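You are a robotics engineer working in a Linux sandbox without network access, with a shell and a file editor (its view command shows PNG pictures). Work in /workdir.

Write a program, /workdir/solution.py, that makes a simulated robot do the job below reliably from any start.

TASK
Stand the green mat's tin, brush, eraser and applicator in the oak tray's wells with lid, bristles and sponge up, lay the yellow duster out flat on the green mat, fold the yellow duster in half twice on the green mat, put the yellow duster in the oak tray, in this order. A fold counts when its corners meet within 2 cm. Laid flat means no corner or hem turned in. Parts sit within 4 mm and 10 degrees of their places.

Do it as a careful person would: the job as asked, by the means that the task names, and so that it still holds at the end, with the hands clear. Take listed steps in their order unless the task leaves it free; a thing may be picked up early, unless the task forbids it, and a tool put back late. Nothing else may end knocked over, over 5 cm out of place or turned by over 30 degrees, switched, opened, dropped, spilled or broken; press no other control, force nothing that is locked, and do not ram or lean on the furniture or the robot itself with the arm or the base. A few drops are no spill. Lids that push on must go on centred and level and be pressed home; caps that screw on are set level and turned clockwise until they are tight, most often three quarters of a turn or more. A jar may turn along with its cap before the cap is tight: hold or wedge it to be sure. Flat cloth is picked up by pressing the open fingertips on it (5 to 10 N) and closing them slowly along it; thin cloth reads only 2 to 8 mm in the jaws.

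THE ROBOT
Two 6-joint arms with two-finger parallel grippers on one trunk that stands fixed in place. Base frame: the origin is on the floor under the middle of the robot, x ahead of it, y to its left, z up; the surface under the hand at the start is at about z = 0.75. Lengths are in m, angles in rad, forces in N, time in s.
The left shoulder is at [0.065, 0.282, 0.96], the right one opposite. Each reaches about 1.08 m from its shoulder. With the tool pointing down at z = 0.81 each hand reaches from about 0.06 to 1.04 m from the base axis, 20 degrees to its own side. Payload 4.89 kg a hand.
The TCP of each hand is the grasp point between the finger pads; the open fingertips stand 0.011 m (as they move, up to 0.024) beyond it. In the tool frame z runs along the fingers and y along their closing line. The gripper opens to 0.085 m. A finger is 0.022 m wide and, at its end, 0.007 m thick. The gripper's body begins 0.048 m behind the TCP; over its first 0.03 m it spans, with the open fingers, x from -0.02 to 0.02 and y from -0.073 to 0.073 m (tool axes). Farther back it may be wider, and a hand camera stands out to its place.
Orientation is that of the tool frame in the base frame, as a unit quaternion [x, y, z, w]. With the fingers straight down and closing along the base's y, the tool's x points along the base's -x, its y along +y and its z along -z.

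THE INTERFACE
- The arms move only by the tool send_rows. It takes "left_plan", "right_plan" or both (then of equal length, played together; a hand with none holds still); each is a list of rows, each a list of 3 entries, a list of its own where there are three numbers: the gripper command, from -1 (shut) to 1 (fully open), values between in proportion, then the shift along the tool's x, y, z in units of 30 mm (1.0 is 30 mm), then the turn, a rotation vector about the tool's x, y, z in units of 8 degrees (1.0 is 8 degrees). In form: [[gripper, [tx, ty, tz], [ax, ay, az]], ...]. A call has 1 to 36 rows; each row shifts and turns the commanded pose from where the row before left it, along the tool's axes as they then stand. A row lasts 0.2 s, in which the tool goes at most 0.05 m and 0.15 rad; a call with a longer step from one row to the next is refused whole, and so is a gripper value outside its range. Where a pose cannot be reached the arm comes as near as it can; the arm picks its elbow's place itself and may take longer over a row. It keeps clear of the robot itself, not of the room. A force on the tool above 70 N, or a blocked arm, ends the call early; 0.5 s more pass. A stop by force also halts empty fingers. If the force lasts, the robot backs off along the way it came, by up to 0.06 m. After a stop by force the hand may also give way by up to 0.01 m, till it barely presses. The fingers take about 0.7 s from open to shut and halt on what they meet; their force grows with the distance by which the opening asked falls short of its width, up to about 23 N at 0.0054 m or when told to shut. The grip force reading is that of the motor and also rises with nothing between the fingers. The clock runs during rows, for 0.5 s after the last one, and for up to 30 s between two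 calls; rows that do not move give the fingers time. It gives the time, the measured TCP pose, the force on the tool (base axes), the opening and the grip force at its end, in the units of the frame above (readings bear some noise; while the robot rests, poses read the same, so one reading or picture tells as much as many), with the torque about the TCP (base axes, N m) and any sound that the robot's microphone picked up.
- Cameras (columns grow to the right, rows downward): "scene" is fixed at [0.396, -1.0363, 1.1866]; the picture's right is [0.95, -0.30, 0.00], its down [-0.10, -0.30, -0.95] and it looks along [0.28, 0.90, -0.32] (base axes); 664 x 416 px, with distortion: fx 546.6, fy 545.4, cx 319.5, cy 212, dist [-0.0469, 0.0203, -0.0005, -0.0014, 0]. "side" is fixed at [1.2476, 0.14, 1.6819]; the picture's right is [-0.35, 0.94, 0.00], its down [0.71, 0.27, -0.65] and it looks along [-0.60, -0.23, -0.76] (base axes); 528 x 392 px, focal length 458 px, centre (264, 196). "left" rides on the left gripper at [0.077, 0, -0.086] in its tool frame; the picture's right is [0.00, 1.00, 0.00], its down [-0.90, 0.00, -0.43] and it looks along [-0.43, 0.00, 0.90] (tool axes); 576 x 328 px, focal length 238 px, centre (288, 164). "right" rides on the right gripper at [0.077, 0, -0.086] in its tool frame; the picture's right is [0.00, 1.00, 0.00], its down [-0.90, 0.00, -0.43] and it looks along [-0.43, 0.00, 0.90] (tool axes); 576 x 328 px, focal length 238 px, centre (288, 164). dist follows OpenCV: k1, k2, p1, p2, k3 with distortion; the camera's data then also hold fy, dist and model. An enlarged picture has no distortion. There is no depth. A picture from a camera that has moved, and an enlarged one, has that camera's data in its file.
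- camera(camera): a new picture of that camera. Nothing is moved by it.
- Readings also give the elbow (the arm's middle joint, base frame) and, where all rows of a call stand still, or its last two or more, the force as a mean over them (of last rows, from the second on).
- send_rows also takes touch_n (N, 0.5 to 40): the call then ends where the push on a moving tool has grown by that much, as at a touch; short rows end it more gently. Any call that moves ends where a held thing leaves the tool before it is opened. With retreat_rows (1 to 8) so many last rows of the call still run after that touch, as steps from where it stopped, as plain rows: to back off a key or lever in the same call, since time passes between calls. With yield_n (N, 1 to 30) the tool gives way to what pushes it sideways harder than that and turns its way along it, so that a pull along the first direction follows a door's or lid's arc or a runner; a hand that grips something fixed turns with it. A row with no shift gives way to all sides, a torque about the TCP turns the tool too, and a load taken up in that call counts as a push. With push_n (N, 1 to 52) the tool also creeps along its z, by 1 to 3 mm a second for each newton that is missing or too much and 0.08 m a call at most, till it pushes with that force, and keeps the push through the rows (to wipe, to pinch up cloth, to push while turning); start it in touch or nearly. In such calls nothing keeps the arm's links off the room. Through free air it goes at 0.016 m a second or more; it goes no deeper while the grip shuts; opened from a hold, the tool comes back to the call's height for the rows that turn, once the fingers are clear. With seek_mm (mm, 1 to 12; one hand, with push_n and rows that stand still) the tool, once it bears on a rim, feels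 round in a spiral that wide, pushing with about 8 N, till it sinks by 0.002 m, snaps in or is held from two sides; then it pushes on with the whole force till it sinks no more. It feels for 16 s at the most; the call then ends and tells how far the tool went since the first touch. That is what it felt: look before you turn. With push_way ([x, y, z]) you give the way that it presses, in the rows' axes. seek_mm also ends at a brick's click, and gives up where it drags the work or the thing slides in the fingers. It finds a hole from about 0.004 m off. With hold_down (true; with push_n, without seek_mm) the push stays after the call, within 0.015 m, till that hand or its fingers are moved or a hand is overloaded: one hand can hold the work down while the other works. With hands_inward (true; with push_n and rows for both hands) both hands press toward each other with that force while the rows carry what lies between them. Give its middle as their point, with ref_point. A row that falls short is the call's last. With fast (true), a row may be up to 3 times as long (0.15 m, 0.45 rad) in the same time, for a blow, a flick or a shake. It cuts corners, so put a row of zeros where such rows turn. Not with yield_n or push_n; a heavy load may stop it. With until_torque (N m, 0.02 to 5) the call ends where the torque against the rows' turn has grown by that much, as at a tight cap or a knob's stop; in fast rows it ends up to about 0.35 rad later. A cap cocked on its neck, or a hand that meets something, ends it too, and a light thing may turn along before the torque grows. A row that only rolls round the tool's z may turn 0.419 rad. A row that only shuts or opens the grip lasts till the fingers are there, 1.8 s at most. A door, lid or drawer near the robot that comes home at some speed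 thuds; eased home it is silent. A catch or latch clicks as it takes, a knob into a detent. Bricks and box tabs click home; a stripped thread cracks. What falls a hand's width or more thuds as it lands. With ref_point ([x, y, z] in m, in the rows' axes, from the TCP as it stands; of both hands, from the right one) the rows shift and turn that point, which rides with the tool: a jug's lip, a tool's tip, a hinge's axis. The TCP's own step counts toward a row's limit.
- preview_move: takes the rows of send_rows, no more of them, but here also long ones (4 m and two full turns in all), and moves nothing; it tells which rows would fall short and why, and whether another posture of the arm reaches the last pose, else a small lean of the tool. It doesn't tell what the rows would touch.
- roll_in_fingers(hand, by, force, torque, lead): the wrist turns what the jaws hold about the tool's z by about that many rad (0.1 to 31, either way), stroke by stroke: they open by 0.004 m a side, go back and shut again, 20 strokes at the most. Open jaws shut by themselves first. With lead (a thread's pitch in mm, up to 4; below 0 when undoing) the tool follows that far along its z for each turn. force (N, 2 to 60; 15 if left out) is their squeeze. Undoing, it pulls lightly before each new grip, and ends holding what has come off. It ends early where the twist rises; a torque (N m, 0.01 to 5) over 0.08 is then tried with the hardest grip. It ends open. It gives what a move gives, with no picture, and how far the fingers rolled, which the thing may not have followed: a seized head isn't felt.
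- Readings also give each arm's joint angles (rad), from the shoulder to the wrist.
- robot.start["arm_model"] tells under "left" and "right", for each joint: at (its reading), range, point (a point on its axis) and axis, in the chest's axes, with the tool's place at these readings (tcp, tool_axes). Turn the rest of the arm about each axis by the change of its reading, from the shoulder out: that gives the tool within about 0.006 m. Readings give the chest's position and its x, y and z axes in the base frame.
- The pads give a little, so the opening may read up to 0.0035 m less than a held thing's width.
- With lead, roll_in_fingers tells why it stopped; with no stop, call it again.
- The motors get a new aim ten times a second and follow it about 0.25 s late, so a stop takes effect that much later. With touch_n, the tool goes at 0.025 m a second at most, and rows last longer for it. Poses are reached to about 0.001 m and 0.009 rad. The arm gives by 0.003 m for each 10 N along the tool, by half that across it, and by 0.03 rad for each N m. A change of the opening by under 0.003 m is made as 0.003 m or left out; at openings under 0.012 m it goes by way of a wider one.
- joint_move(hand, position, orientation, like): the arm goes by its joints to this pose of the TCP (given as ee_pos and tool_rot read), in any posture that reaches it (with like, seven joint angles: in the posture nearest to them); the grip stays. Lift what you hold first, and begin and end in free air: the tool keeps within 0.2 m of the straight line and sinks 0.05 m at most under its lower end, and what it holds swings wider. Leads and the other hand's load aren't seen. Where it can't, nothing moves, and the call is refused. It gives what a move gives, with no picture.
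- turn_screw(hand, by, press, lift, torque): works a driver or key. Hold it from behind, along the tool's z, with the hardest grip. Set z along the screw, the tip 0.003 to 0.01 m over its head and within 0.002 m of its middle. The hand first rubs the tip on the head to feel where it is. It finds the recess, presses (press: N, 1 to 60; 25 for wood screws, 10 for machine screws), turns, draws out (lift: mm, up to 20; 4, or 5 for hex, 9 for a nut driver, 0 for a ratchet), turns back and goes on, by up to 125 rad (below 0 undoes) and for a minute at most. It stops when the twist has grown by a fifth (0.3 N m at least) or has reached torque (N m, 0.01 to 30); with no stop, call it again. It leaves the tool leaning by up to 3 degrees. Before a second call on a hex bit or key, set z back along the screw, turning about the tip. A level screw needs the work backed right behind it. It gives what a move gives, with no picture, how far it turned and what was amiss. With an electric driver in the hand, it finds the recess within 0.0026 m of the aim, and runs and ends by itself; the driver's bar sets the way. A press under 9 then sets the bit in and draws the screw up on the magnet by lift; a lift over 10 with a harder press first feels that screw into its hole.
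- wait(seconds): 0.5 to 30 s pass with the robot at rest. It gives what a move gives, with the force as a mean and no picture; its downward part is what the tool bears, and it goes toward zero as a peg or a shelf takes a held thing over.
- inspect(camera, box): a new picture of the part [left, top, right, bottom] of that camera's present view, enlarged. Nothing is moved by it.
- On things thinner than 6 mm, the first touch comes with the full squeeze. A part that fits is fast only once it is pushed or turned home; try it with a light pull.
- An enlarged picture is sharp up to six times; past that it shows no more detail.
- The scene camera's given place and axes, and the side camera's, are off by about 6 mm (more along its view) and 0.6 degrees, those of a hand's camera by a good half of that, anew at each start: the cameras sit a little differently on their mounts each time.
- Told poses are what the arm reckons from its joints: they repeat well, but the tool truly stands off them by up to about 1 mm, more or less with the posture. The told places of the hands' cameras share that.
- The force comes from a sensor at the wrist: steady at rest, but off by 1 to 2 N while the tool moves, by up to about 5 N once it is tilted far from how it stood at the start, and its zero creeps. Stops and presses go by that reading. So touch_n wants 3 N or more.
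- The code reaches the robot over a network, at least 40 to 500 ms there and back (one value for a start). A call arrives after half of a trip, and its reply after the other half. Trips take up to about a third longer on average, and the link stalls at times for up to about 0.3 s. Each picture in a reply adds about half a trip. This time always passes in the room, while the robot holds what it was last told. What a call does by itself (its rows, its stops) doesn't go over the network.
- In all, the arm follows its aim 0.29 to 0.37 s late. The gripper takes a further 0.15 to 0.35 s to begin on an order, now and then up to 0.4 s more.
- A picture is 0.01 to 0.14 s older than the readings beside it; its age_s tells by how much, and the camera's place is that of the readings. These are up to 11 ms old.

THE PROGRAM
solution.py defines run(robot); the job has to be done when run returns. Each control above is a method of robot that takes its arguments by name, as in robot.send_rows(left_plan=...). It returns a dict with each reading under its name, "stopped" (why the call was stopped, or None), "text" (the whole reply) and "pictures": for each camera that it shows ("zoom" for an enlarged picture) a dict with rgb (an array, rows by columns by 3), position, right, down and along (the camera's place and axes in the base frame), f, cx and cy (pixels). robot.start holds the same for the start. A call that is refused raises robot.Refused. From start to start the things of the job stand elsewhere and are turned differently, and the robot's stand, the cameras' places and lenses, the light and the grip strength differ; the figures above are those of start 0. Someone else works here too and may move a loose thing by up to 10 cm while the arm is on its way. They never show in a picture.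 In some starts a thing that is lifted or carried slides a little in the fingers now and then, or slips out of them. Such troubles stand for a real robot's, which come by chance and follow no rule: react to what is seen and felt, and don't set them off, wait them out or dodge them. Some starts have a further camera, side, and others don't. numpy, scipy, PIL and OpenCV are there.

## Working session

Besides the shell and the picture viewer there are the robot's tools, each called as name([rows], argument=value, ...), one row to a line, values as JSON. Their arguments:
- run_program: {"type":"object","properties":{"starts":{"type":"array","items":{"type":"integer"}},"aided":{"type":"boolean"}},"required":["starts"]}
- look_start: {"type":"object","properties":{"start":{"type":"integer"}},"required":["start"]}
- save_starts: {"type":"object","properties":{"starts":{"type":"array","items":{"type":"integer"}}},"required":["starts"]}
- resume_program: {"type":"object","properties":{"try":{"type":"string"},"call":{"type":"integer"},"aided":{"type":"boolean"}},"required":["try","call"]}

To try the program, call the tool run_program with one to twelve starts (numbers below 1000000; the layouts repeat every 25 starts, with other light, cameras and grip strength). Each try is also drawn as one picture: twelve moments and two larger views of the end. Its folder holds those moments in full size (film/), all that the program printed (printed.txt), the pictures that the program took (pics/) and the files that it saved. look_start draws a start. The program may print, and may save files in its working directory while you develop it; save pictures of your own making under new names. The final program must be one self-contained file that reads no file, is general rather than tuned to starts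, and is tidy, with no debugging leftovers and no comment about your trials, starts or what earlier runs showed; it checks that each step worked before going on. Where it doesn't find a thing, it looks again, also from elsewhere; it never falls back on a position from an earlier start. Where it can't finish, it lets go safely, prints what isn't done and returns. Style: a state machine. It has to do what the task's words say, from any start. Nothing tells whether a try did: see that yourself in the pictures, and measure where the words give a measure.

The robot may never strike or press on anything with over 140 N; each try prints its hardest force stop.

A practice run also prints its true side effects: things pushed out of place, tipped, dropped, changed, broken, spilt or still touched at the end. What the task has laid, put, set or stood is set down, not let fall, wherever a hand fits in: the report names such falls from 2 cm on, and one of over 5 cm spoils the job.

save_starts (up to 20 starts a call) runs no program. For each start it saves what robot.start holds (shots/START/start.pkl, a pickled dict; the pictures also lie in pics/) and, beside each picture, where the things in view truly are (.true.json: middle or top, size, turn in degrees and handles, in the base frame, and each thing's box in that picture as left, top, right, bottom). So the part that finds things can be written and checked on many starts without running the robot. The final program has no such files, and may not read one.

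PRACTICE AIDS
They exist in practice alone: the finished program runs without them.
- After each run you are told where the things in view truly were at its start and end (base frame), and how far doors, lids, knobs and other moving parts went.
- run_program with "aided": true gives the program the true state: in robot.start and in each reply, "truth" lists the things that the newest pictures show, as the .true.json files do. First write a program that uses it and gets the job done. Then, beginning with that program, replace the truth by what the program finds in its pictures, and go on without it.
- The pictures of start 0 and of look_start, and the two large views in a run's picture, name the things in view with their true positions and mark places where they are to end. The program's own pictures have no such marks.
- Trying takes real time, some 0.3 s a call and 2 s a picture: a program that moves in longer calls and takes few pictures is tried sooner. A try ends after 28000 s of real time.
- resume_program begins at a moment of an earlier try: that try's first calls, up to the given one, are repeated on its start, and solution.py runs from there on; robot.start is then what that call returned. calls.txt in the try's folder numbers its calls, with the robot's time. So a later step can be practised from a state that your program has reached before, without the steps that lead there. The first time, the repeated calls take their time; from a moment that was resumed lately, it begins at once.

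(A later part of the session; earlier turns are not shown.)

```bash
cd /workdir/dev; cat p7_cloth.py
```

```text
from p6_outline import *  # build: drop


# ---------------------------------------------------------------- holding the duster

HANG_Z = 1.29               # of the fingertips that hold it by one corner
INSET = 0.013               # of a pinch from the side hem


def tipped(hand, tip, yaw, leans, gap=0.0):
    """The pose with the fingertips at `tip` for the first of `leans` in reach, and that lean's rank from 0 to 1."""
    for k, lean in enumerate(leans):
        rot = tool(yaw, lean)
        p = tip - fingertip(gap) * rot[:, 2]
        if posture(hand, p, rot)[0] <= MAX_SPAN:
            return (p, rot), k / len(leans)
    return (p, rot), 1.0


def laying_leans(hand, tip, way, least):
    """Leans from `least` along `way` on, first further that way and then round toward the arm's reach."""
    swing = wrap(heading(outward(hand, tip)) - heading(way))
    most = max(least, 1.0 * math.cos(swing))
    first = [size * way for size in np.arange(least, most, 0.03)]
    return first + [(1 - t) * most * way + t * 1.25 * outward(hand, tip) for t in np.linspace(0, 1, 30)]


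def pinch_pose(hand, xy, yaw, z, gap, tilt=(0.0, 0.0)):
    """The pose with both fingertips on the level z, leant about their closing line only; also gives the lean."""
    way = along(yaw) * np.sign(along(yaw) @ outward(hand, xy))
    for lean in np.arange(0.0, 0.9, 0.03):
        rot = tool(yaw, lean * way + tilt)
        p = at(xy + way * min(0.008, 0.08 * lean), z + 0.011 * math.sin(lean)) - fingertip(gap) * rot[:, 2]
        if posture(hand, p + 0.02 * UP, rot)[0] <= MAX_SPAN:
            break
    return (p, rot), lean


class Pair:
    """Both hands on one line of the cloth: their distance from its middle and their yaws from its heading."""

    def __init__(self, half, twists):
        self.half, self.twists = half, twists

    def poses(self, x, y, z, angle, lean):
        """Each hand's pose and strain, with the line's middle at x, y, z and the tips leant along `angle`."""
        way, found = along(angle), {}
        for hand in HANDS:
            tip = at((x, y) + SIDE[hand] * self.half * across(way), z)
            leans = laying_leans(hand, tip, way if lean >= 0 else -way, abs(lean))
            found[hand] = tipped(hand, tip, angle + self.twists[hand], leans)
        return found


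class Hands:
    """The ways in which the fingers take, move and leave the cloth."""

    def __init__(self, rig, eyes, kit):
        self.rig, self.eyes, self.kit = rig, eyes, kit

    def level(self, xy):
        """The height of what lies under the cloth at this place."""
        local = self.kit.tray.into(xy)
        if TRAY.beyond(local) < 0:
            return FLOOR_Z if TRAY.beyond(local) < -0.015 and local[0] > BLOCK_END + 0.015 else WALL_Z
        return MAT_Z if MAT.beyond(self.kit.mat.into(xy)) < 0 else TABLE_Z

    def holding(self, *hands):
        if any(self.rig.gap(hand) < 0.0008 for hand in hands):
            raise Setback("the duster is not in the fingers")

    def move(self, ways, step=0.03, **options):
        stopped = self.rig.play(self.rig.route(ways, step), **options)
        if stopped and "touch_n" not in options:
            raise Setback(f"a hand was stopped: {stopped}")

    def shift(self, hands, *shifts, step=0.02):
        self.move({h: [(self.rig.aim[h][0] + s, self.rig.aim[h][1]) for s in shifts] for h in hands}, step)

    def touch_down(self, poses, gap):
        """Brings open fingertips from above to their poses."""
        self.eyes.travel({h: (p + 0.04 * UP, rot) for h, (p, rot) in poses.items()}, gap)
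        self.move({h: [pose] for h, pose in poses.items()}, 0.012)

    def pinch(self, grips, gap):
        """Presses the fingertips on the cloth and shuts them along it; `grips` gives each hand's place and yaw."""
        rig = self.rig
        self.touch_down({h: pinch_pose(h, xy, yaw, self.level(xy) + 0.002, gap)[0] for h, (xy, yaw) in grips.items()}, gap)
        gaps = [gap] * 3 + list(np.linspace(gap, 0, 4)[1:])
        rig.play({h: [rig.aim[h]] * len(gaps) for h in grips}, {h: gaps for h in grips}, push_n=7)
        note("pinched", [(h, rig.gap(h), rig.force(h)[2], pinch_pose(h, *grips[h], MAT_Z, gap)[1]) for h in grips])  # dbg
        self.holding(*grips)

    def pinch_edge(self, hand, edge, way, yaw, bite, tilt, push):
        """Pins the layers down `bite` inside their edge with one finger and rolls the edge up to it with the other."""
        rig, gap = self.rig, bite + 0.01
        z = MAT_Z + (gap / 2 + 0.007) * tilt + 0.003
        self.touch_down({hand: pinch_pose(hand, edge + way * (bite - gap / 2), yaw, z, gap, way * tilt)[0]}, gap)
        rig.play({hand: [rig.aim[hand]] * 3}, push_n=push)
        p, rot = rig.aim[hand]
        gaps = list(np.linspace(gap, 0, 6)[1:]) + [0.0] * 3
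        path = [(p + at(way, -tilt) * (gap - g) / 2 - rot[:, 2] * (fingertip(g) - fingertip(gap)), rot) for g in gaps]
        rig.play({hand: path}, {hand: gaps}, push_n=push)
        self.shift([hand], *[0.004 * UP] * 3)
        note("edge", hand, rig.gap(hand), rig.pose(hand)[0])  # dbg
        self.holding(hand)

    def press(self, hand, xy, yaw, gap):
        """Presses the open fingertips straight down on the cloth, which takes a curl out of it."""
        self.touch_down({hand: pinch_pose(hand, xy, yaw, self.level(xy) + 0.003, gap)[0]}, gap)
        self.rig.play({hand: [self.rig.aim[hand]] * 4}, push_n=4)
        self.shift([hand], 0.04 * UP)

    def sweep(self, pair, keys, step):
        """Moves a pair of hands through keys of x, y, z, heading and lean."""
        keys, dense = np.array(keys, float), []
        for a, b in zip(keys, keys[1:]):
            count = math.ceil(max(apart(a[:3], b[:3]) + pair.half * abs(b[3] - a[3]), 1e-6) / step)
            dense += [pair.poses(*(a + (b - a) * k / count)) for k in range(1, count + 1)]
        self.move({hand: [poses[hand][0] for poses in dense] for hand in HANDS}, 0.045)
        self.holding(*HANDS)

    def slide_out(self, hands, way):
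        """Opens fingers that lean along `way` and draws them back from the cloth."""
        self.rig.fingers(hands, [0.02])
        self.shift(hands, at(-0.045 * way, 0.013), at(-0.055 * way, 0.07))

    def reach_under(self, point, azimuth, back):
        """The pose of a hand that comes from aside, its camera level, `back` short of the point."""
        rot = tool(azimuth, along(azimuth) * (math.pi / 2 - 0.445))
        return point - at(along(azimuth), 0) * back, rot

    def take_lowest(self, holder, spot):
        """Hangs the cloth over a spot and takes its lowest tip with the other hand; gives the length between."""
        rig, taker = self.rig, OTHER[holder]
        azimuth = heading(outward(taker, spot)) - SIDE[taker] * 0.7
        yaw, top = azimuth + math.pi, at(spot, HANG_Z)
        hang = tipped(holder, top, yaw, [t * outward(holder, spot) for t in np.arange(0, 1.4, 0.03)])[0]
        p, rot = rig.aim[holder]
        self.move({holder: [(at(p, HANG_Z), reaching(holder, at(p, HANG_Z), heading(-rot[:, 0]))), hang]})
        self.holding(holder)
        for _ in range(3):
            tip, lines = top + at(along(yaw) * 0.05, -0.35), []
            aside = max((azimuth - 0.8, azimuth + 0.8),
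                        key=lambda a: -abs(posture(taker, *self.reach_under(tip, a, 0.2))[0] - 0.5))
            for way, back in ((aside, 0.2), (azimuth, 0.2), (azimuth, 0.08)):
                view = self.reach_under(tip + 0.015 * UP, way, back)
                rig.go(taker, view, view, view, gap=0.07)
                line = lowest_tip(self.eyes.look(taker), tip)
                if line is None:
                    raise Setback("the duster is not seen to hang from the hand")
                lines.append(line)
                tip = meeting(lines) if len(lines) > 1 else line[1]
                note("tip", tip, self.rig.pose(taker)[0])  # dbg
            truth(rig, "hanging")  # dbg
            self.move({taker: [self.reach_under(tip + 0.016 * UP, azimuth, 0.0)] * 2}, 0.02)
            rig.fingers([taker], [0.0])
            if rig.gap(taker) > 0.0008:
                return apart(top, tip)
            rig.go(taker, self.reach_under(tip, azimuth, 0.2), gap=0.07)
        raise Setback("the duster's lowest corner was missed")
```

```bash
cd /workdir/dev; cat p8_duster.py
```

```text
from p7_cloth import *  # build: drop


# ---------------------------------------------------------------- laying out and folding the duster

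# How far along the lay, how high and how far leant the fingertips go, from the laid cloth's middle.
DIAGONAL_LAY = ((0.12, 1.14, 0.0), (0.24, 1.02, 0.0), (0.24, 0.961, 0.0), (0.03, 0.797, 0.0), (0.0, 0.769, 0.0))
HEM_LAY = ((0.188, 1.05, 0.2), (0.188, 1.036, 0.2), (0.135, 1.007, 0.3), (-0.078, 0.800, 0.6), (-0.1215, 0.7746, 0.7))
FOLD_LAY = ((0.128, 0.926, 0.1), (0.128, 0.901, 0.1), (0.080, 0.8765, 0.2), (-0.033, 0.789, 0.5), (-0.064, 0.7746, 0.7))


def lay_keys(frame, lay):
    return [(*frame.out((s, 0.0)), z, frame.angle, lean) for s, z, lean in lay]


class Duster(Hands):
    """Spreads the duster, folds it twice and takes it to the tray."""

    def __init__(self, rig, eyes, kit):
        super().__init__(rig, eyes, kit)
        self.place = kit.mat.out((-0.1, 0.48))
        self.outline = None
        self.floor = None
        self.room = None

    def nearer_hand(self, xy):
        return min(HANDS, key=lambda hand: apart(xy, SHOULDER[hand][:2]))

    def search(self):
        """Looks over the table for the duster, from one place after the other."""
        for spot in (self.place, *self.kit.mat.out([(-0.1, -0.1), (-0.1, 0.3), (-0.1, 0.6), (-0.1, -0.45)])):
            hand = self.nearer_hand(spot)
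            blob = spot_duster(self.eyes.overview({hand: spot - (0.08, 0.0)}), spot, 0.5, MAT_Z, 0.004)
            if blob:
                return blob.centre
        raise Setback("the duster was not found")

    def see(self, half, z=MAT_Z + 0.002):
        """Looks straight down on the duster, expected within `half` of its last place; gives its outline."""
        for _ in range(4):
            picture = self.eyes.peer(self.nearer_hand(self.place), at(self.place, z), 0.03 + 2.3 * half, half)
            blob = spot_duster([picture], self.place, half + 0.08, z, 0.001)
            self.place = blob.centre if blob else self.search()
            if blob and blob.whole:
                break
            half = min(0.22, half + 0.04)
        if not blob:
            raise Setback("the duster was not found")
        self.outline = Outline(blob)
        return self.outline

    def chart_mat(self):
        """Notes how far each part of the mat is from its edges and from what stands on it."""
        middle = self.kit.mat.out((0.0, -0.1))
        picture = self.eyes.peer("right", at(middle, MAT_Z), 0.55, 0.4)
        self.floor = chart = Chart([picture], middle, 0.32, MAT_Z, 0.004)
        free = cv2.morphologyEx(np.uint8(chart.green | chart.yellow | ~chart.seen), cv2.MORPH_CLOSE, chart.disc(0.006))
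        taken = ((free == 0) & (MAT.beyond(self.kit.mat.into(chart.xy)) < -0.012)) | (TRAY.beyond(self.kit.tray.into(chart.xy)) < 0)
        self.room = ndimage.distance_transform_edt(~taken) * chart.cell

    def plan_place(self, size, cost, angles, overhang=0.0):
        """The frame for a rectangle on the free part of the mat at which `cost` of it is least."""
        mat, rim = self.kit.mat, Shape(size, MAT_Z, blunt=0.0).edge[::3, :2]
        options = []
        for angle in angles:
            reach = np.abs(Frame((0, 0), angle).out(rim)).max(0)
            for x in np.arange(-overhang, 0.06, 0.02) + reach[0] + 0.028 - MAT.size[0] / 2:
                for y in np.arange(0.1, reach[1] + 0.025 - MAT.size[1] / 2, -0.005):
                    frame = Frame(mat.out((x, y)), mat.angle + angle)
                    points = frame.out(rim)
                    points = points[mat.into(points)[:, 0] > -MAT.size[0] / 2]
                    if self.floor.value(self.room, points).min() > 0.02:
                        options.append(frame)
                        break
        if not options:
            raise Setback("there is no room for the duster on the mat")
        return min(options, key=cost)

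    def lay_strain(self, frame, lay, half=HEM / 2 - INSET):
        pair = Pair(half, {hand: -math.pi / 2 for hand in HANDS})
        return max(strain for key in lay_keys(frame, lay)[1::3] for _, strain in pair.poses(*key).values())

    def pinch_lean(self, frame, forward):
        return max(pinch_pose(hand, frame.out((forward, SIDE[hand] * (HEM / 2 - INSET))), frame.angle + math.pi / 2, MAT_Z, 0.04)[1]
                   for hand in HANDS)

    def flat_place(self):
        def cost(frame):
            return (3 * self.lay_strain(frame, HEM_LAY) ** 6 + self.pinch_lean(frame, 0.0)
                    + 0.3 * abs(frame.angle - self.kit.mat.angle) + frame.centre[0])
        return self.plan_place((HEM, HEM), cost, np.radians(np.arange(0, 36, 5)))

    def rough_place(self):
        def cost(frame):
            return (3 * self.lay_strain(frame, HEM_LAY) ** 6 + self.pinch_lean(frame, HEM / 2 - 0.015)
                    + 0.3 * abs(frame.angle - self.kit.mat.angle) + 1.5 * abs(frame.centre[0] - self.kit.mat.centre[0] + 0.045))
        return self.plan_place((HEM, HEM), cost, np.radians(np.arange(0, 46, 5)), overhang=0.1)

    def pick_tip(self, attempt):
        """Picks the duster up by one of its sharpest tips; gives the hand."""
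        outline = self.see(0.15, self.level(self.place) + 0.01)
        tips = sorted(outline.corners(0.018, 2.6).values(), key=lambda corner: corner.angle)
        tip = tips[attempt % min(3, len(tips))]
        hand = "left" if apart(tip.point, SHOULDER["left"][:2]) < 0.88 else "right"
        z = self.level(tip.point) + 0.01
        picture = self.eyes.peer(hand, at(tip.point, z), 0.25, 0.14)
        blob = spot_duster([picture], tip.point, 0.16, z, 0.001)
        close = [c for c in Outline(blob).corners(0.018, 2.6).values() if apart(c.point, tip.point) < 0.015] if blob else []
        if not close:
            raise Setback("the duster has been moved")
        tip = min(close, key=lambda corner: corner.angle)
        note("tip", hand, tip.point, math.degrees(tip.angle), tip.inward); truth(self.rig, "heap")  # dbg
        yaw = heading(tip.inward)
        if abs(wrap(yaw - heading(outward(hand, tip.point)))) > 2.7:
            yaw += math.pi
        self.pinch({hand: (tip.point + tip.inward * 0.014, yaw)}, 0.032)
        return hand

    def lay_diagonal(self, holder):
        """Gets two opposite corners into the hands and lays the duster down as a triangle."""
        mat = self.kit.mat
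        angle, twists = mat.angle + 0.38, {hand: -SIDE[hand] * math.pi / 2 for hand in HANDS}
        frame = Frame(mat.out((-0.185, 0.035)) - 0.19 * across(along(angle)), angle)
        keys = lay_keys(frame, DIAGONAL_LAY)
        for _ in range(4):
            length = self.take_lowest(holder, mat.out((np.clip(0.76 - mat.centre[0], -0.11, 0.1), 0.04)))
            note("length", length)  # dbg
            self.shift([OTHER[holder]], 0.04 * UP)
            self.move({hand: [pose] for hand, (pose, _) in Pair(max(0.1, length / 2 - 0.02), twists).poses(*keys[0]).items()})
            self.holding(*HANDS)
            if length > 0.335:
                break
            self.rig.fingers([holder], [0.04])
            holder = OTHER[holder]
            self.eyes.travel({holder: self.rig.aim[holder]})
        else:
            raise Setback("no two opposite corners of the duster could be taken")
        pair = Pair(min(0.19, length / 2 + 0.007), twists)
        self.move({hand: [pose] for hand, (pose, _) in pair.poses(*keys[0]).items()}, 0.005, touch_n=4)
        truth(self.rig, "stretched")  # dbg
        self.sweep(pair, keys, 0.015)
        self.place = frame.out((0.08, 0.0))
        self.rig.fingers(HANDS, [0.025])
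        self.move({h: [(self.rig.aim[h][0] + at(SIDE[h] * 0.03 * frame.axes[1], rise), self.rig.aim[h][1]) for rise in (0.01, 0.06)]
                   for h in HANDS}, 0.015)

    def twists(self, grips, angle, frame, lay):
        """Each hand's yaw from the held line's heading: one that its wrist allows throughout, camera on the high side."""
        def demerit(hand, twist):
            pose, lean = pinch_pose(hand, grips[hand], angle + twist, MAT_Z, 0.04)
            pair = Pair(HEM / 2 - INSET, {h: twist for h in HANDS})
            rolls = [posture(hand, *pose)[1]] + [posture(hand, *pair.poses(*key)[hand][0])[1] for key in lay_keys(frame, lay)]
            return 10 * (max(np.abs(np.unwrap(rolls))) > MAX_ROLL) - pose[1][2, 0] + 0.02 * max(np.abs(rolls))
        return {hand: min((-math.pi / 2, math.pi / 2), key=lambda twist: demerit(hand, twist)) for hand in HANDS}

    def lift_and_lay(self, grips, gap, drift, frame, lay):
        """Pinches the cloth at each hand's place, lifts it clear and lays it down in a frame."""
        middle = (grips["left"] + grips["right"]) / 2
        angle = frame.angle + wrap(heading(-across(grips["left"] - grips["right"])) - frame.angle)
        twists = self.twists(grips, angle, frame, lay)
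        self.pinch({hand: (grips[hand], angle + twists[hand]) for hand in HANDS}, gap)
        tips = [p + rot[:, 2] * fingertip(0) for p, rot in (self.rig.pose(hand) for hand in HANDS)]
        pair = Pair(apart(*tips) / 2 + 0.001, twists)
        middle, keys = (tips[0] + tips[1])[:2] / 2, lay_keys(frame, lay)
        top = keys[0][2] + 0.015
        self.sweep(pair, [(*middle, MAT_Z + 0.01, angle, 0.0), (*(middle + drift), MAT_Z + 0.6 * (top - MAT_Z), angle, 0.0),
                          (*(middle + drift), top, angle, 0.0), keys[0]], 0.03)
        self.rig.robot.wait(seconds=1)
        truth(self.rig, "hang")  # dbg
        self.sweep(pair, keys, 0.015)
        self.place = frame.centre
        self.slide_out(HANDS, frame.axes[0])

    def hem_grips(self, right, left):
        """Where the hands pinch a hem's two corners, and the way from the hem into the cloth."""
        way = unit(left.point - right.point)
        inward = across(way)
        ends = [right.point + way * INSET + inward * 0.015, left.point - way * INSET + inward * 0.015]
        if way @ self.kit.mat.out((-0.5, 1.0)) - way @ self.kit.mat.centre < 0:
            ends.reverse()
        return {"right": ends[0], "left": ends[1]}, inward

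    def lay_by_hem(self):
        """Lays the duster out by the best hem that both hands can pinch; tells whether there was one."""
        def lean(hem):
            grips, inward = self.hem_grips(*hem[1:])
            return max(pinch_pose(hand, grips[hand], heading(across(inward)), MAT_Z, 0.04)[1] for hand in HANDS)
        hems = [hem for hem in self.outline.hems() if lean(hem) < 0.6]
        note("hems", [(hem[0], lean(hem), hem[1].point, hem[2].point) for hem in self.outline.hems()])  # dbg
        if not hems:
            return False
        hem = min(hems, key=lambda hem: hem[0] + 0.02 * lean(hem) + 0.005 * self.hem_grips(*hem[1:])[1][0])
        grips, inward = self.hem_grips(*hem[1:])
        clean = hem[0] < 0.025 and inward @ across(grips["left"] - grips["right"]) > 0
        frame = self.flat_place() if clean else self.rough_place()
        note("lay", clean, self.kit.mat.into(frame.centre), math.degrees(frame.angle), self.lay_strain(frame, HEM_LAY))  # dbg
        self.lift_and_lay(grips, 0.036, inward * 0.09, frame, HEM_LAY)
        return True

    def measure(self, half, angle, tag):
        frame, size, corners = self.see(half).box(angle)
        note(tag, "box", frame.centre, math.degrees(frame.angle), size * 1000, "corners", (np.abs(corners) - size / 2) * 1000, "fill", self.outline.area / size.prod())  # dbg
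        truth(self.rig, tag)  # dbg
        return frame, size, corners

    def fold_across(self, frame, corners):
        """Lifts the flat duster by the middles of its side hems, so that it hangs in two halves, and lays it down."""
        grips = {"right": frame.out(corners[:2].mean(0) + (0, 0.012)), "left": frame.out(corners[2:].mean(0) - (0, 0.012))}
        strip = self.plan_place((HEM / 2, HEM), lambda f: f.centre[0] - f.centre[1], [0.0])
        self.lift_and_lay(grips, 0.04, np.zeros(2), strip, FOLD_LAY)

    def fold_along(self, frame, size):
        """Carries the strip's left end over to its right end."""
        hand, way = "right", -frame.axes[1]
        self.pinch_edge(hand, frame.out((0.0, size[1] / 2)), way, frame.angle, 0.04, 0.04, 4)
        start, end = frame.into(self.rig.aim[hand][0][:2])[1], 0.05 - size[1] / 2
        radius, path = (start - end) / 2, []
        for a in np.linspace(0, math.pi, 13)[1:]:
            tip = at(frame.out((0.0, end + radius * (1 + math.cos(a)))), max(MAT_Z + 0.007 + 0.95 * radius * math.sin(a), MAT_Z + 0.015))
            path.append(tipped(hand, tip, frame.angle, [way * (0.04 - 0.74 * a / math.pi)])[0])
        self.move({hand: path})
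        self.holding(hand)
        self.place = frame.out((0.0, -size[1] / 4))
        self.slide_out([hand], -way)
```

```bash
cd /workdir/dev; cat e5.py; echo ------; cat rs.py; echo ------; cat dbg.py; echo -----; cat pc.py; echo -----; cat e1.py; cat build.py; cat show.py
```

```text
from rs import resume,pop
def pat(d,h,c,b,slant,depth):
    yaw=heading(b)
    if abs(wrap(yaw-heading(outward(h,c))))>math.pi/2: yaw+=math.pi
    end=c+b*depth
    top=pinch_pose(h,end+b*0.025*slant,yaw,MAT_Z+0.027,0.0)[0]; low=pinch_pose(h,end,yaw,MAT_Z+0.002,0.0)[0]
    d.eyes.travel({h:top},0.0); d.move({h:[low]},0.006); d.rig.play({h:[d.rig.aim[h]]*4},push_n=4); d.shift([h],0.04*UP)
def run(robot):
    d=resume(robot,'038_start20',globals()); rig=d.rig; h='right'; mat=d.kit.mat
    frame,size=Frame((0.7667,-0.3216),math.radians(6.85)),np.array([0.2925,0.2894])
    for s in ((-1,-1),(1,1),(-1,1)):
        c=frame.out(s*size/2); pat(d,h,c,unit(frame.centre-c),0.7,0.018)
    grips = {"right": frame.out((0, 0.012-size[1]/2)), "left": frame.out((0, size[1]/2-0.012))}
    strip=Frame(mat.out((-0.04,-0.05)),mat.angle+math.pi/2)
    lay=[(-s,z,-l) for s,z,l in FOLD_LAY]
    d.slide_out=lambda hands,way,f=d.slide_out: f(hands,-way)
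    d.lift_and_lay(grips, 0.04, np.zeros(2), strip, lay)
    frame,size,corners=d.measure(0.18,0,'strip')
------
import pickle
def resume(robot,run,G,held=()):
    """G: the program's globals"""
    from dbg import Spy
    st=pickle.load(open(f'/workdir/runs/{run}/state.pkl','rb'))
    pickle.dump(st,open('state.pkl','wb'))
    robot=Spy(robot); robot.start=dict(robot.start); robot.start['pictures']=st[2]
    rig=G['Rig'](robot)
    for h in held: rig.asked[h]=0
    eyes=G['Eyes'](rig); eyes.error,eyes.balance=st[0],st[1]
    kit=G['Kit'](rig,eyes,G['Frame'](*st[3]),G['Frame'](*st[4]))
    d=G['Duster'](rig,eyes,kit)
    d.floor=G['Chart']([],kit.mat.out((0.0,-0.1)),0.32,0.759,0.004); d.room=st[6]
    d.place=kit.mat.out((-0.1,-0.1))
    return d
def pop():
    """next job from dev/queue (one python literal per line)"""
    L=open('/workdir/dev/queue').read().splitlines()
    open('/workdir/dev/queue','w').write('\n'.join(L[1:]))
    return eval(L[0])
------
import json, time, numpy as np, cv2, os
class Spy:
    """logs calls"""
    def __init__(s,robot):
        s._r=robot; s.start=robot.start; s.Refused=robot.Refused; s.n=0; s.f=open('log.txt','w'); s.truth={}; s.t0=time.time(); s._note(robot.start); s.time=robot.start.get('time',0)
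    def _note(s,r):
        for t in r.get('truth',[]) or []:
            if 'centre' in t: s.truth[t['name']]=t
        s.time=r.get('time',getattr(s,'time',0))
    def __getattr__(s,name):
        fn=getattr(s._r,name)
        def call(**kw):
            s.n+=1; t=time.time()
            r=fn(**kw); s._note(r)
            short={k:(len(v) if k.endswith('_plan') else v) for k,v in kw.items()}
            keys=[k for k in r if k not in('text','truth','pictures') and not any(x in k for x in('elbow','chest','allow','torque','tool_rot','angles'))]
            s.f.write(f'{s.n} {name} {short} real={time.time()-t:.1f} '+' '.join(f'{k}={r[k]}' for k in keys)+'\n'); s.f.flush()
            return r
        return call
    def thing(s,name):
        return next(t for n,t in s.truth.items() if name in n)
def cl(rig,tag,cam='side'):
    r=rig.robot.camera(camera=cam); t=rig.robot.thing('duster')
    print('%s [call %d t=%.0f]'%(tag,rig.robot.n,rig.robot.time), t['own_corners'],t['lies_open'],t['top_z'],'gaps',rig.gap('left'),rig.gap('right'))
    return np.array(t['own_corners'])
SPY=[None]
_init=Spy.__init__
def _reg(s,robot): _init(s,robot); SPY[0]=s
Spy.__init__=_reg
def _fmt(v):
    if isinstance(v,(float,np.floating)): return '%.4g'%v if abs(v)<100 else '%.1f'%v
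    if isinstance(v,(np.ndarray,list,tuple)): return '['+' '.join(_fmt(x) for x in v)+']'
    return str(v)
def note(*a):
    s=SPY[0]; line=(f'{s.n} t={s.time:.0f} ' if s else '')+' '.join(_fmt(v) for v in a)
    if s: open('notes.txt','a').write(line+'\n')
    else: print(line)
def truth(rig,tag):
    sp=rig.robot
    if not any('duster' in n for n in sp.truth): return
    r=sp.camera(camera='scene'); t=sp.thing('duster'); C=np.array(t['own_corners'])
    d=lambda i,j:np.linalg.norm(C[i]-C[j])*1000
    note('   TRUTH',tag,np.round(C*1000).astype(int).tolist(),'open',t['lies_open'],'top',t['top_z'],'d01 12 23 30 02 13',[int(round(d(*k))) for k in((0,1),(1,2),(2,3),(3,0),(0,2),(1,3))])
    return C
-----
from p8_duster import *  # build: drop
import pickle, os


def begin(robot):
    robot = Spy(robot)
    rig = Rig(robot)
    eyes = Eyes(rig)
    pictures = eyes.overview({h: (0.57, 0.22 * SIDE[h] - 0.05) for h in HANDS})
    mat = spot_mat(pictures)
    tray = spot_tray(eyes.overview({"left": mat.out((-0.15, 0.2))}))
    kit = Kit(rig, eyes, mat, tray)
    for hand in HANDS:
        kit.tray = eyes.calibrate(hand, kit.tray)
    d = Duster(rig, eyes, kit)
    d.chart_mat()
    lens = {h: robot.start["pictures"][h] for h in HANDS}
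    pickle.dump((eyes.error, eyes.balance, lens, (mat.centre, mat.angle), (kit.tray.centre, kit.tray.angle), d.floor.rgb, d.room), open("state.pkl", "wb"))
    return d


def run(robot):
    d = begin(robot)
    try:
        d.lay_diagonal(d.pick_tip(0))
        for k in range(3):
            d.see(0.2)
            truth(d.rig, "laid")
            if not d.lay_by_hem():
                return
            frame, size, corners = d.measure(0.19, d.kit.mat.angle + 0.2, "flat")
            if k and size.min() > 0.275:
                break
        d.fold_across(frame, corners)
        frame, size, corners = d.measure(0.16, d.kit.mat.angle, "strip")
        d.fold_along(frame, size)
        frame, size, corners = d.measure(0.1, d.kit.mat.angle, "stack")
    except Setback as why:
        note("SETBACK", why)
        truth(d.rig, "end")
-----
from rs import resume,pop
def smooth(d,h,start,end,clear):
    yaw=heading(end-start)+math.pi/2
    if abs(wrap(yaw-heading(outward(h,start))))>math.pi/2: yaw+=math.pi
    z=d.level(start)+clear
    d.touch_down({h:pinch_pose(h,start,yaw,z,0.0)[0]},0.0)
    d.move({h:[pinch_pose(h,end,yaw,z,0.0)[0],pinch_pose(h,end,yaw,z+0.03,0.0)[0]]},0.012)
def fold2(d,frame,size,gap,bite,lam,side):
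    rig=d.rig; h='right'; way=-frame.axes[1]; edge=frame.out((side,size[1]/2))
    z = MAT_Z + (gap / 2 + 0.007) * lam + 0.003
    d.touch_down({h:pinch_pose(h,edge+way*(bite-gap/2),frame.angle,z,gap,way*lam)[0]},gap)
    rig.play({h:[rig.aim[h]]*3},push_n=3.5)
    p,rot=rig.aim[h]; n=int(round(gap/0.01))
    gaps=list(np.linspace(gap,0,n+1)[1:])+[0.0]*3
    path=[(p+at(way,-lam)*(gap-g)/2-rot[:,2]*(fingertip(g)-fingertip(gap)),rot) for g in gaps]
    rig.play({h:path},{h:gaps},push_n=3.5)
    d.shift([h],*[0.004*UP]*3); note('gap',rig.gap(h))
    start, end = frame.into(rig.aim[h][0][:2])[1], bite+0.01 - size[1] / 2
    radius, path = (start - end) / 2, []
    for a in np.linspace(0, math.pi, 13)[1:]:
        tip = at(frame.out((side, end + radius * (1 + math.cos(a)))), max(MAT_Z + 0.007 + 0.95 * radius * math.sin(a), MAT_Z + 0.015))
        path.append(tipped(h, tip, frame.angle, [way * (0.04 - 0.74 * a / math.pi)])[0])
    d.move({h:path[:6]}); truth(rig,'apex'); rig.robot.camera(camera=h)
    d.move({h:path[6:]}); truth(rig,'down'); rig.robot.camera(camera=h)
    d.place = frame.out((0.0, -size[1] / 4))
    d.slide_out([h], -way)
def transfer(d,frame,size,h,rise):
    rig=d.rig; way=frame.axes[1]; edge=frame.out((0,size[1]/2))
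    gap,bite,lam=0.04,0.025,0.04
    z = MAT_Z + (gap / 2 + 0.007) * lam + 0.004
    d.touch_down({h:pinch_pose(h,edge-way*(bite-gap/2),frame.angle,z,gap,-way*lam)[0]},gap)
    rig.play({h:[rig.aim[h]]*3},push_n=4)
    p,rot=rig.aim[h]
    gaps=list(np.linspace(gap,0,5)[1:])+[0.0]*3
    path=[(p+at(-way,-lam)*(gap-g)/2-rot[:,2]*(fingertip(g)-fingertip(gap)),rot) for g in gaps]
    rig.play({h:path},{h:gaps},push_n=4)
    d.shift([h],*[0.006*UP]*3); note('gap',rig.gap(h))
    tray=d.kit.tray; c=tray.out((0.046,0.0)); T=Frame(c,tray.angle)
    s=T.into(rig.aim[h][0][:2])
    keys=[(s[0],s[1],MAT_Z+0.03,0),((s[0])/2,s[1]+0.04,MAT_Z+0.05,0),(0,max(s[1]+0.08,-0.16),MAT_Z+rise,0),(0,0.0,MAT_Z+rise,0.3),(0,0.045,FLOOR_Z+0.035,0.4),(0,0.055,FLOOR_Z+0.012,0.4)]
    poses=[]
    for x,y,z,l in keys:
        tip=at(T.out((x,y)),z)
        poses.append(tipped(h,tip,tray.angle,[-l*T.axes[1]+t*T.axes[0] for t in np.arange(0,1,0.03)])[0])
    note('keys',keys)
    d.move({h:poses[:3]},0.015); truth(rig,'drag'); rig.robot.camera(camera=h)
    d.move({h:poses[3:]},0.015); truth(rig,'in'); rig.robot.camera(camera=h)
    rig.fingers([h],[0.02]); d.shift([h],at(0.015*T.axes[1],0.035),at(0.02*T.axes[1],0.07))
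    d.place=c
def run(robot):
    name,v=pop()
    d=resume(robot,name,globals()); rig=d.rig; h='right'
    d.place=d.kit.mat.out((-0.12,-0.1))
    frame,size,corners=d.measure(0.17,0,'strip')
    c=frame.out(size/2); b=unit(frame.axes[0]+frame.axes[1])
    smooth(d,h,c-b*0.06,c+b*0.02,0.005)
    frame,size,corners=d.measure(0.17,0,'strip')
    fold2(d,frame,size,*v)
    frame,size,corners=d.measure(0.1,0,'stack')
    for x in (0.0,0.05):
        smooth(d,h,frame.out((x,-0.02)),frame.out((x*1.5,-size[1]/2-0.02)),0.008)
    frame,size,corners=d.measure(0.1,0,'smoothed')
    transfer(d,frame,size,h,0.06)
    frame,size,corners=d.measure(0.1,0,'tray')
import sys,glob,re
final='final' in sys.argv
out=''
for f in sorted(glob.glob('/workdir/dev/p[0-9]*.py')):
    if 'p9' in f and len(sys.argv)>1 and not final: f='/workdir/dev/'+sys.argv[1]
    lines=[l for l in open(f) if '# build: drop' not in l and not(final and '# dbg' in l)]
    out+='\n\n'+''.join(lines).strip('\n')+'\n'
out=out.lstrip('\n')
if not final: out='import sys; sys.path.insert(0,"/workdir/dev")\nfrom dbg import *\n'+out
open('/workdir/solution.py','w').write(out); compile(out,'solution.py','exec'); print(len(out.splitlines()),'lines')
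"""show.py RUN FROM [kinds] [cols width]: montage of a run's pictures from call FROM on"""
import sys,glob,subprocess
run=glob.glob(f'/workdir/runs/{sys.argv[1]}*')[0]; first=sys.argv[2].split('-'); lo=int(first[0]); hi=int(first[1]) if len(first)>1 else 9999
kinds=(sys.argv[3] if len(sys.argv)>3 else 'zoom,left,right').split(',')
fs=[f for f in sorted(glob.glob(run+'/pics/*.png'),key=lambda f:int(f.split('/')[-1].split('_')[0])) if lo<=int(f.split('/')[-1].split('_')[0])<=hi and f[:-4].split('_')[-1] in kinds]
subprocess.run(['python3','/workdir/dev/mont.py',*(sys.argv[4:6] or ['3','500']),*fs])
```

```bash
cd /workdir/dev; cat p3_shapes.py; cat p9_job.py
```

```text
from p2_vision import *  # build: drop


# ---------------------------------------------------------------- the mat, the tray and the kit

TABLE_Z, MAT_Z = 0.750, 0.759
FLOOR_Z, BLOCK_Z, WALL_Z = MAT_Z + 0.006, MAT_Z + 0.018, MAT_Z + 0.030
BLOCK_END = -0.054          # in the tray's frame: the wells lie before this, the compartment behind
COMPARTMENT = np.array([0.046, 0.0])


def line_edge(start, end, z, margin=0.003):
    """Points on a level edge: x, y, z, then the direction to the left of its run."""
    start, end = np.array(start), np.array(end)
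    way, length = unit(end - start), apart(start, end)
    return [[*(start + way * s), z, *across(way)]
            for s in np.linspace(margin, length - margin, max(5, round(length / 0.004)))]


class Shape:
    """A disc (size: diameter) or a rectangle (size: length, width) of one colour, at the level z."""

    def __init__(self, size, z, colour=None, contrast=None, blunt=0.003):
        self.size, self.z, self.colour, self.contrast = np.array(size), z, colour, contrast
        self.round = len(size) == 1
        if self.round:
            ways = [along(a) for a in np.linspace(0, 2 * math.pi, max(24, round(size[0] * 800)), endpoint=False)]
            self.edge = np.array([[*(way * size[0] / 2), z, *way] for way in ways])
        else:
            box = np.array([[-1, -1], [-1, 1], [1, 1], [1, -1]]) * self.size / 2
            self.edge = np.vstack([line_edge(box[k - 1], box[k], z, blunt) for k in range(4)])

    def beyond(self, local):
        """How far points of the shape's own frame lie outside it."""
        if self.round:
            return np.linalg.norm(local, axis=-1) - self.size[0] / 2
        over = np.abs(local) - self.size / 2
        return np.linalg.norm(np.maximum(over, 0), axis=-1) + np.minimum(over.max(-1), 0)

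    def matches(self, chart, ring, step=6, foot=(0.0, 0.0)):
        """Scores and frames, best first, where the shape covers its colour and has none round it.

        Seen from aside, a thing's foot seems shifted by `foot`; its sides then count neither way.
        """
        colour = np.where(chart.seen, 2.0 * getattr(chart, self.colour) - 1.0, 0.0).astype(np.float32)
        half = math.ceil((np.linalg.norm(self.size) / 2 + ring + np.linalg.norm(foot)) / chart.cell)
        offsets = (np.moveaxis(np.indices((2 * half + 1,) * 2), 0, -1) - half) * chart.cell
        angles, fits = np.radians([0] if self.round else np.arange(-90, 90, step)), []
        for angle in angles:
            levels = [self.beyond(Frame(np.multiply(foot, t), angle).into(offsets)) for t in (0, 0.3, 0.6, 1)]
            inside, outside = levels[0] < 0, np.abs(np.min(levels, 0) - ring / 2) < ring / 2
            pattern = np.float32(inside / inside.sum() - outside / outside.sum()) / 2
            fits.append(cv2.filter2D(colour, -1, pattern, borderType=cv2.BORDER_CONSTANT))
        best = np.max(fits, 0)
        peaks = np.argwhere((best == ndimage.maximum_filter(best, half)) & (best > 0.3))
        return sorted(((float(best[i, j]), Frame(chart.place((i, j)), angles[np.argmax([f[i, j] for f in fits])]))
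                       for i, j in peaks), key=lambda match: -match[0])


class Item:
    """A piece of the kit: how it looks from above, where its well is, and how it is held."""

    def __init__(self, shape, height, tips, well, clearance, stand=0.0):
        self.shape, self.height = shape, height
        self.stand = stand                  # how far its holder raises it
        self.tips = tips                    # how far above its foot the fingertips hold it
        self.well = Frame(well, math.pi / 2)
        self.hole = Shape(clearance, BLOCK_Z)


MAT = Shape((0.44, 0.70), MAT_Z, "green")
TRAY = Shape((0.292, 0.206), BLOCK_Z + 0.006, "wood", (1, 0, 0))
ITEMS = {
    "tin": Item(Shape((0.056,), MAT_Z + 0.026, "red", (1, -1, 0)), 0.029, 0.015, (-0.0980, 0.0640), (0.0575,)),
    "brush": Item(Shape((0.100, 0.033), MAT_Z + 0.021, "bristly", blunt=0.011),
                  0.041, 0.0145, (-0.1208, -0.0381), (0.1014, 0.0340)),
    "eraser": Item(Shape((0.040, 0.016), MAT_Z + 0.043, "pale", (1, 0, 0)),
                   0.045, 0.028, (-0.0760, -0.0143), (0.0414, 0.0178)),
    "applicator": Item(Shape((0.025,), MAT_Z + 0.057, "black"),
                       0.063, 0.034, (-0.0760, -0.0731), (0.0144,), stand=0.004),
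}


def tray_rims():
    """The tray's top edges, each point with the direction off the top face."""
    rims = [np.column_stack([item.well.out(item.hole.edge[:, :2]), item.hole.edge[:, 2],
                             -item.hole.edge[:, 3:] @ item.well.axes]) for item in ITEMS.values()]
    x, y = TRAY.size / 2
    for z, way in ((BLOCK_Z, [(BLOCK_END - 0.008, -y), (-x, -y), (-x, y), (BLOCK_END - 0.008, y)]),
                   (WALL_Z, [(BLOCK_END, y), (x, y), (x, -y), (BLOCK_END, -y)])):
        rims += [line_edge(start, end, z) for start, end in zip(way, way[1:])]
    return np.vstack(rims)


RIMS = tray_rims()


def match_rims(picture, tray, reach):
    """Slides and turns the tray's frame to where its rims best match a picture; gives score and frame."""
    shifts = np.moveaxis(np.indices((25, 25)), 0, -1).reshape(-1, 2) * reach / 12 - reach
    turns = np.linspace(-1, 1, 9) * reach * 3
    pivot = tray.out((-0.1, 0.0))
    score = np.zeros((len(turns), len(shifts)))
    for z in (BLOCK_Z, WALL_Z):
        rims = RIMS[RIMS[:, 2] == z]
        chart = Chart([picture], tray.centre, 0.2, z, 0.0007)
        shade = cv2.GaussianBlur(np.log(chart.rgb[..., 0] + 8), (0, 0), 0.6 + reach * 70)
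        slopes = [slope * ndimage.binary_erosion(chart.seen, iterations=3) for slope in np.gradient(shade)]
        for k, extra in enumerate(turns):
            frame = Frame(pivot + along(tray.angle + extra) * 0.1, tray.angle + extra)
            xy, off = frame.out(rims[:, :2]) + shifts[:, None], rims[:, 3:] @ frame.axes
            drop = -sum(chart.value(slopes[i], xy) * off[:, i] for i in range(2))
            score[k] += np.clip(drop, -0.05, 0.05).sum(1)
    k, j = np.unravel_index(score.argmax(), score.shape)
    angle = tray.angle + turns[k]
    return score[k, j], Frame(pivot + along(angle) * 0.1 + shifts[j], angle)


def trace(picture, edge, frame, reach, contrast):
    """The points of an edge that a picture shows within `reach` of their places, and their pixels.

    `contrast` weighs the colours that fall across the edge; without it, any change counts.
    """
    steps = np.arange(-reach - 0.0008, reach + 0.00081, 0.0001)
    xy, off = frame.out(edge[:, :2]), edge[:, 3:] @ frame.axes
    colour, seen = 20.0, True
    for aside in (-0.0012, -0.0006, 0.0, 0.0006, 0.0012):
        line = (xy + aside * off[:, ::-1] * [-1, 1])[:, None] + steps[:, None] * off[:, None]
        rgb, clear = picture.sample(np.dstack([line, edge[:, 2:3] + 0 * steps]))
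        colour, seen = colour + rgb, seen & clear.all(1)
    slope = ndimage.gaussian_filter1d(colour / colour.max(1)[:, None, :1], 3.0, axis=1, order=1)[:, 8:-8]
    drop = -slope @ contrast if contrast else np.linalg.norm(slope, axis=-1)
    peak = drop.argmax(1)
    good = seen & (drop.max(1) > 0.008) & (peak > 0) & (peak < drop.shape[1] - 1)
    found = np.column_stack([xy + steps[peak + 8, None] * off, edge[:, 2]])
    return edge[good], picture.pixels(found[good])


def fit_edges(pictures, frames, edge, contrast, extra, scale):
    """Fits a frame to an edge that pictures show near `frames`; gives it, `extra` and the share that agrees.

    `extra` is fitted along, and expected to be of the size `scale`: one value is the height by
    which the edge stands higher than given, six are the camera's error.
    """
    def misses(values):
        frame, found = Frame(values[:2], values[2]), []
        for picture, (points, pixels) in zip(pictures, traces):
            if len(extra) == 6:
                picture.correct(values[3:])
            seen = picture.ground(pixels, points[:, 2] + (values[3] if len(extra) == 1 else 0.0))
            found.append(((frame.into(seen[:, :2]) - points[:, :2]) * points[:, 3:]).sum(1))
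        return np.concatenate([*found, values[3:] / scale * 0.0002, [(values[2] - first[2]) * 1e-4]])

    values = first = np.array([*frames[0].centre, frames[0].angle, *extra])
    for reach in (0.004, 0.003, 0.002, 0.001):
        raised = edge + np.array([0, 0, values[3] if len(extra) == 1 else 0.0, 0, 0])
        traces = [trace(picture, raised, frame, reach, contrast) for picture, frame in zip(pictures, frames)]
        traces = [(points - (raised - edge)[0], pixels) for points, pixels in traces]
        if sum(len(points) for points, _ in traces) < 12:
            return frames[0], extra, 0.0
        values = optimize.least_squares(misses, values, loss="cauchy", f_scale=reach / 4, x_scale=0.001).x
        frames = [Frame(values[:2], values[2])] * len(pictures)
    agreeing = (np.abs(misses(values)[:-len(extra) - 1]) < 0.0006).sum()
    return frames[0], values[3:], agreeing / (len(edge) * len(pictures))


def fit_tray(pictures, tray, reach, error=()):
    frames = [match_rims(picture, tray, reach)[1] for picture in pictures]
    return fit_edges(pictures, frames, RIMS, TRAY.contrast, error, np.repeat([0.004, 0.008], len(error) // 2))


def spot_tray(pictures):
    """The tray's rough frame in wide pictures, with x from the wells to the compartment, or None."""
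    found = TRAY.matches(Chart(pictures, (0.8, 0.0), np.array([0.44, 0.72]), TRAY.z, 0.004), 0.02, 3)
    if not found or found[0][0] < 0.55:
        return None
    ends = [Frame(found[0][1].centre, found[0][1].angle + half_turn) for half_turn in (0.0, math.pi)]
    return max((match_rims(picture, end, 0.02) for picture in pictures for end in ends), key=lambda m: m[0])[1]


def spot_mat(pictures):
    """The mat's frame in wide pictures, with x along its short side and away from the robot, or None."""
    chart = Chart(pictures, (0.8, -0.15), np.array([0.44, 0.72]), MAT.z, 0.002)
    for blob in chart.blobs(chart.green, trim=0.004)[:1]:
        if apart((blob.width, blob.length), MAT.size) < 0.04:
            return Frame(blob.frame.centre, wrap(blob.frame.angle + math.pi / 2, math.pi))
    return None
from p5_kit import *  # build: drop


def run(robot):
    robot = Spy(robot)  # dbg
    rig = Rig(robot)
    eyes = Eyes(rig)
    pictures = eyes.overview({h: (0.57, 0.22 * SIDE[h] - 0.05) for h in HANDS})
    mat = spot_mat(pictures)
    tray = spot_tray(eyes.overview({"left": mat.out((-0.15, 0.2))}))
    note("mat", mat.centre, mat.angle, "tray", tray.centre, tray.angle)  # dbg
    kit = Kit(rig, eyes, mat, tray)
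    for name in ITEMS:
        for attempt in range(4):
            try:
                kit.survey()
                kit.stow(name)
                break
            except Setback as why:
                note("SETBACK", name, why)
    kit.survey()
```

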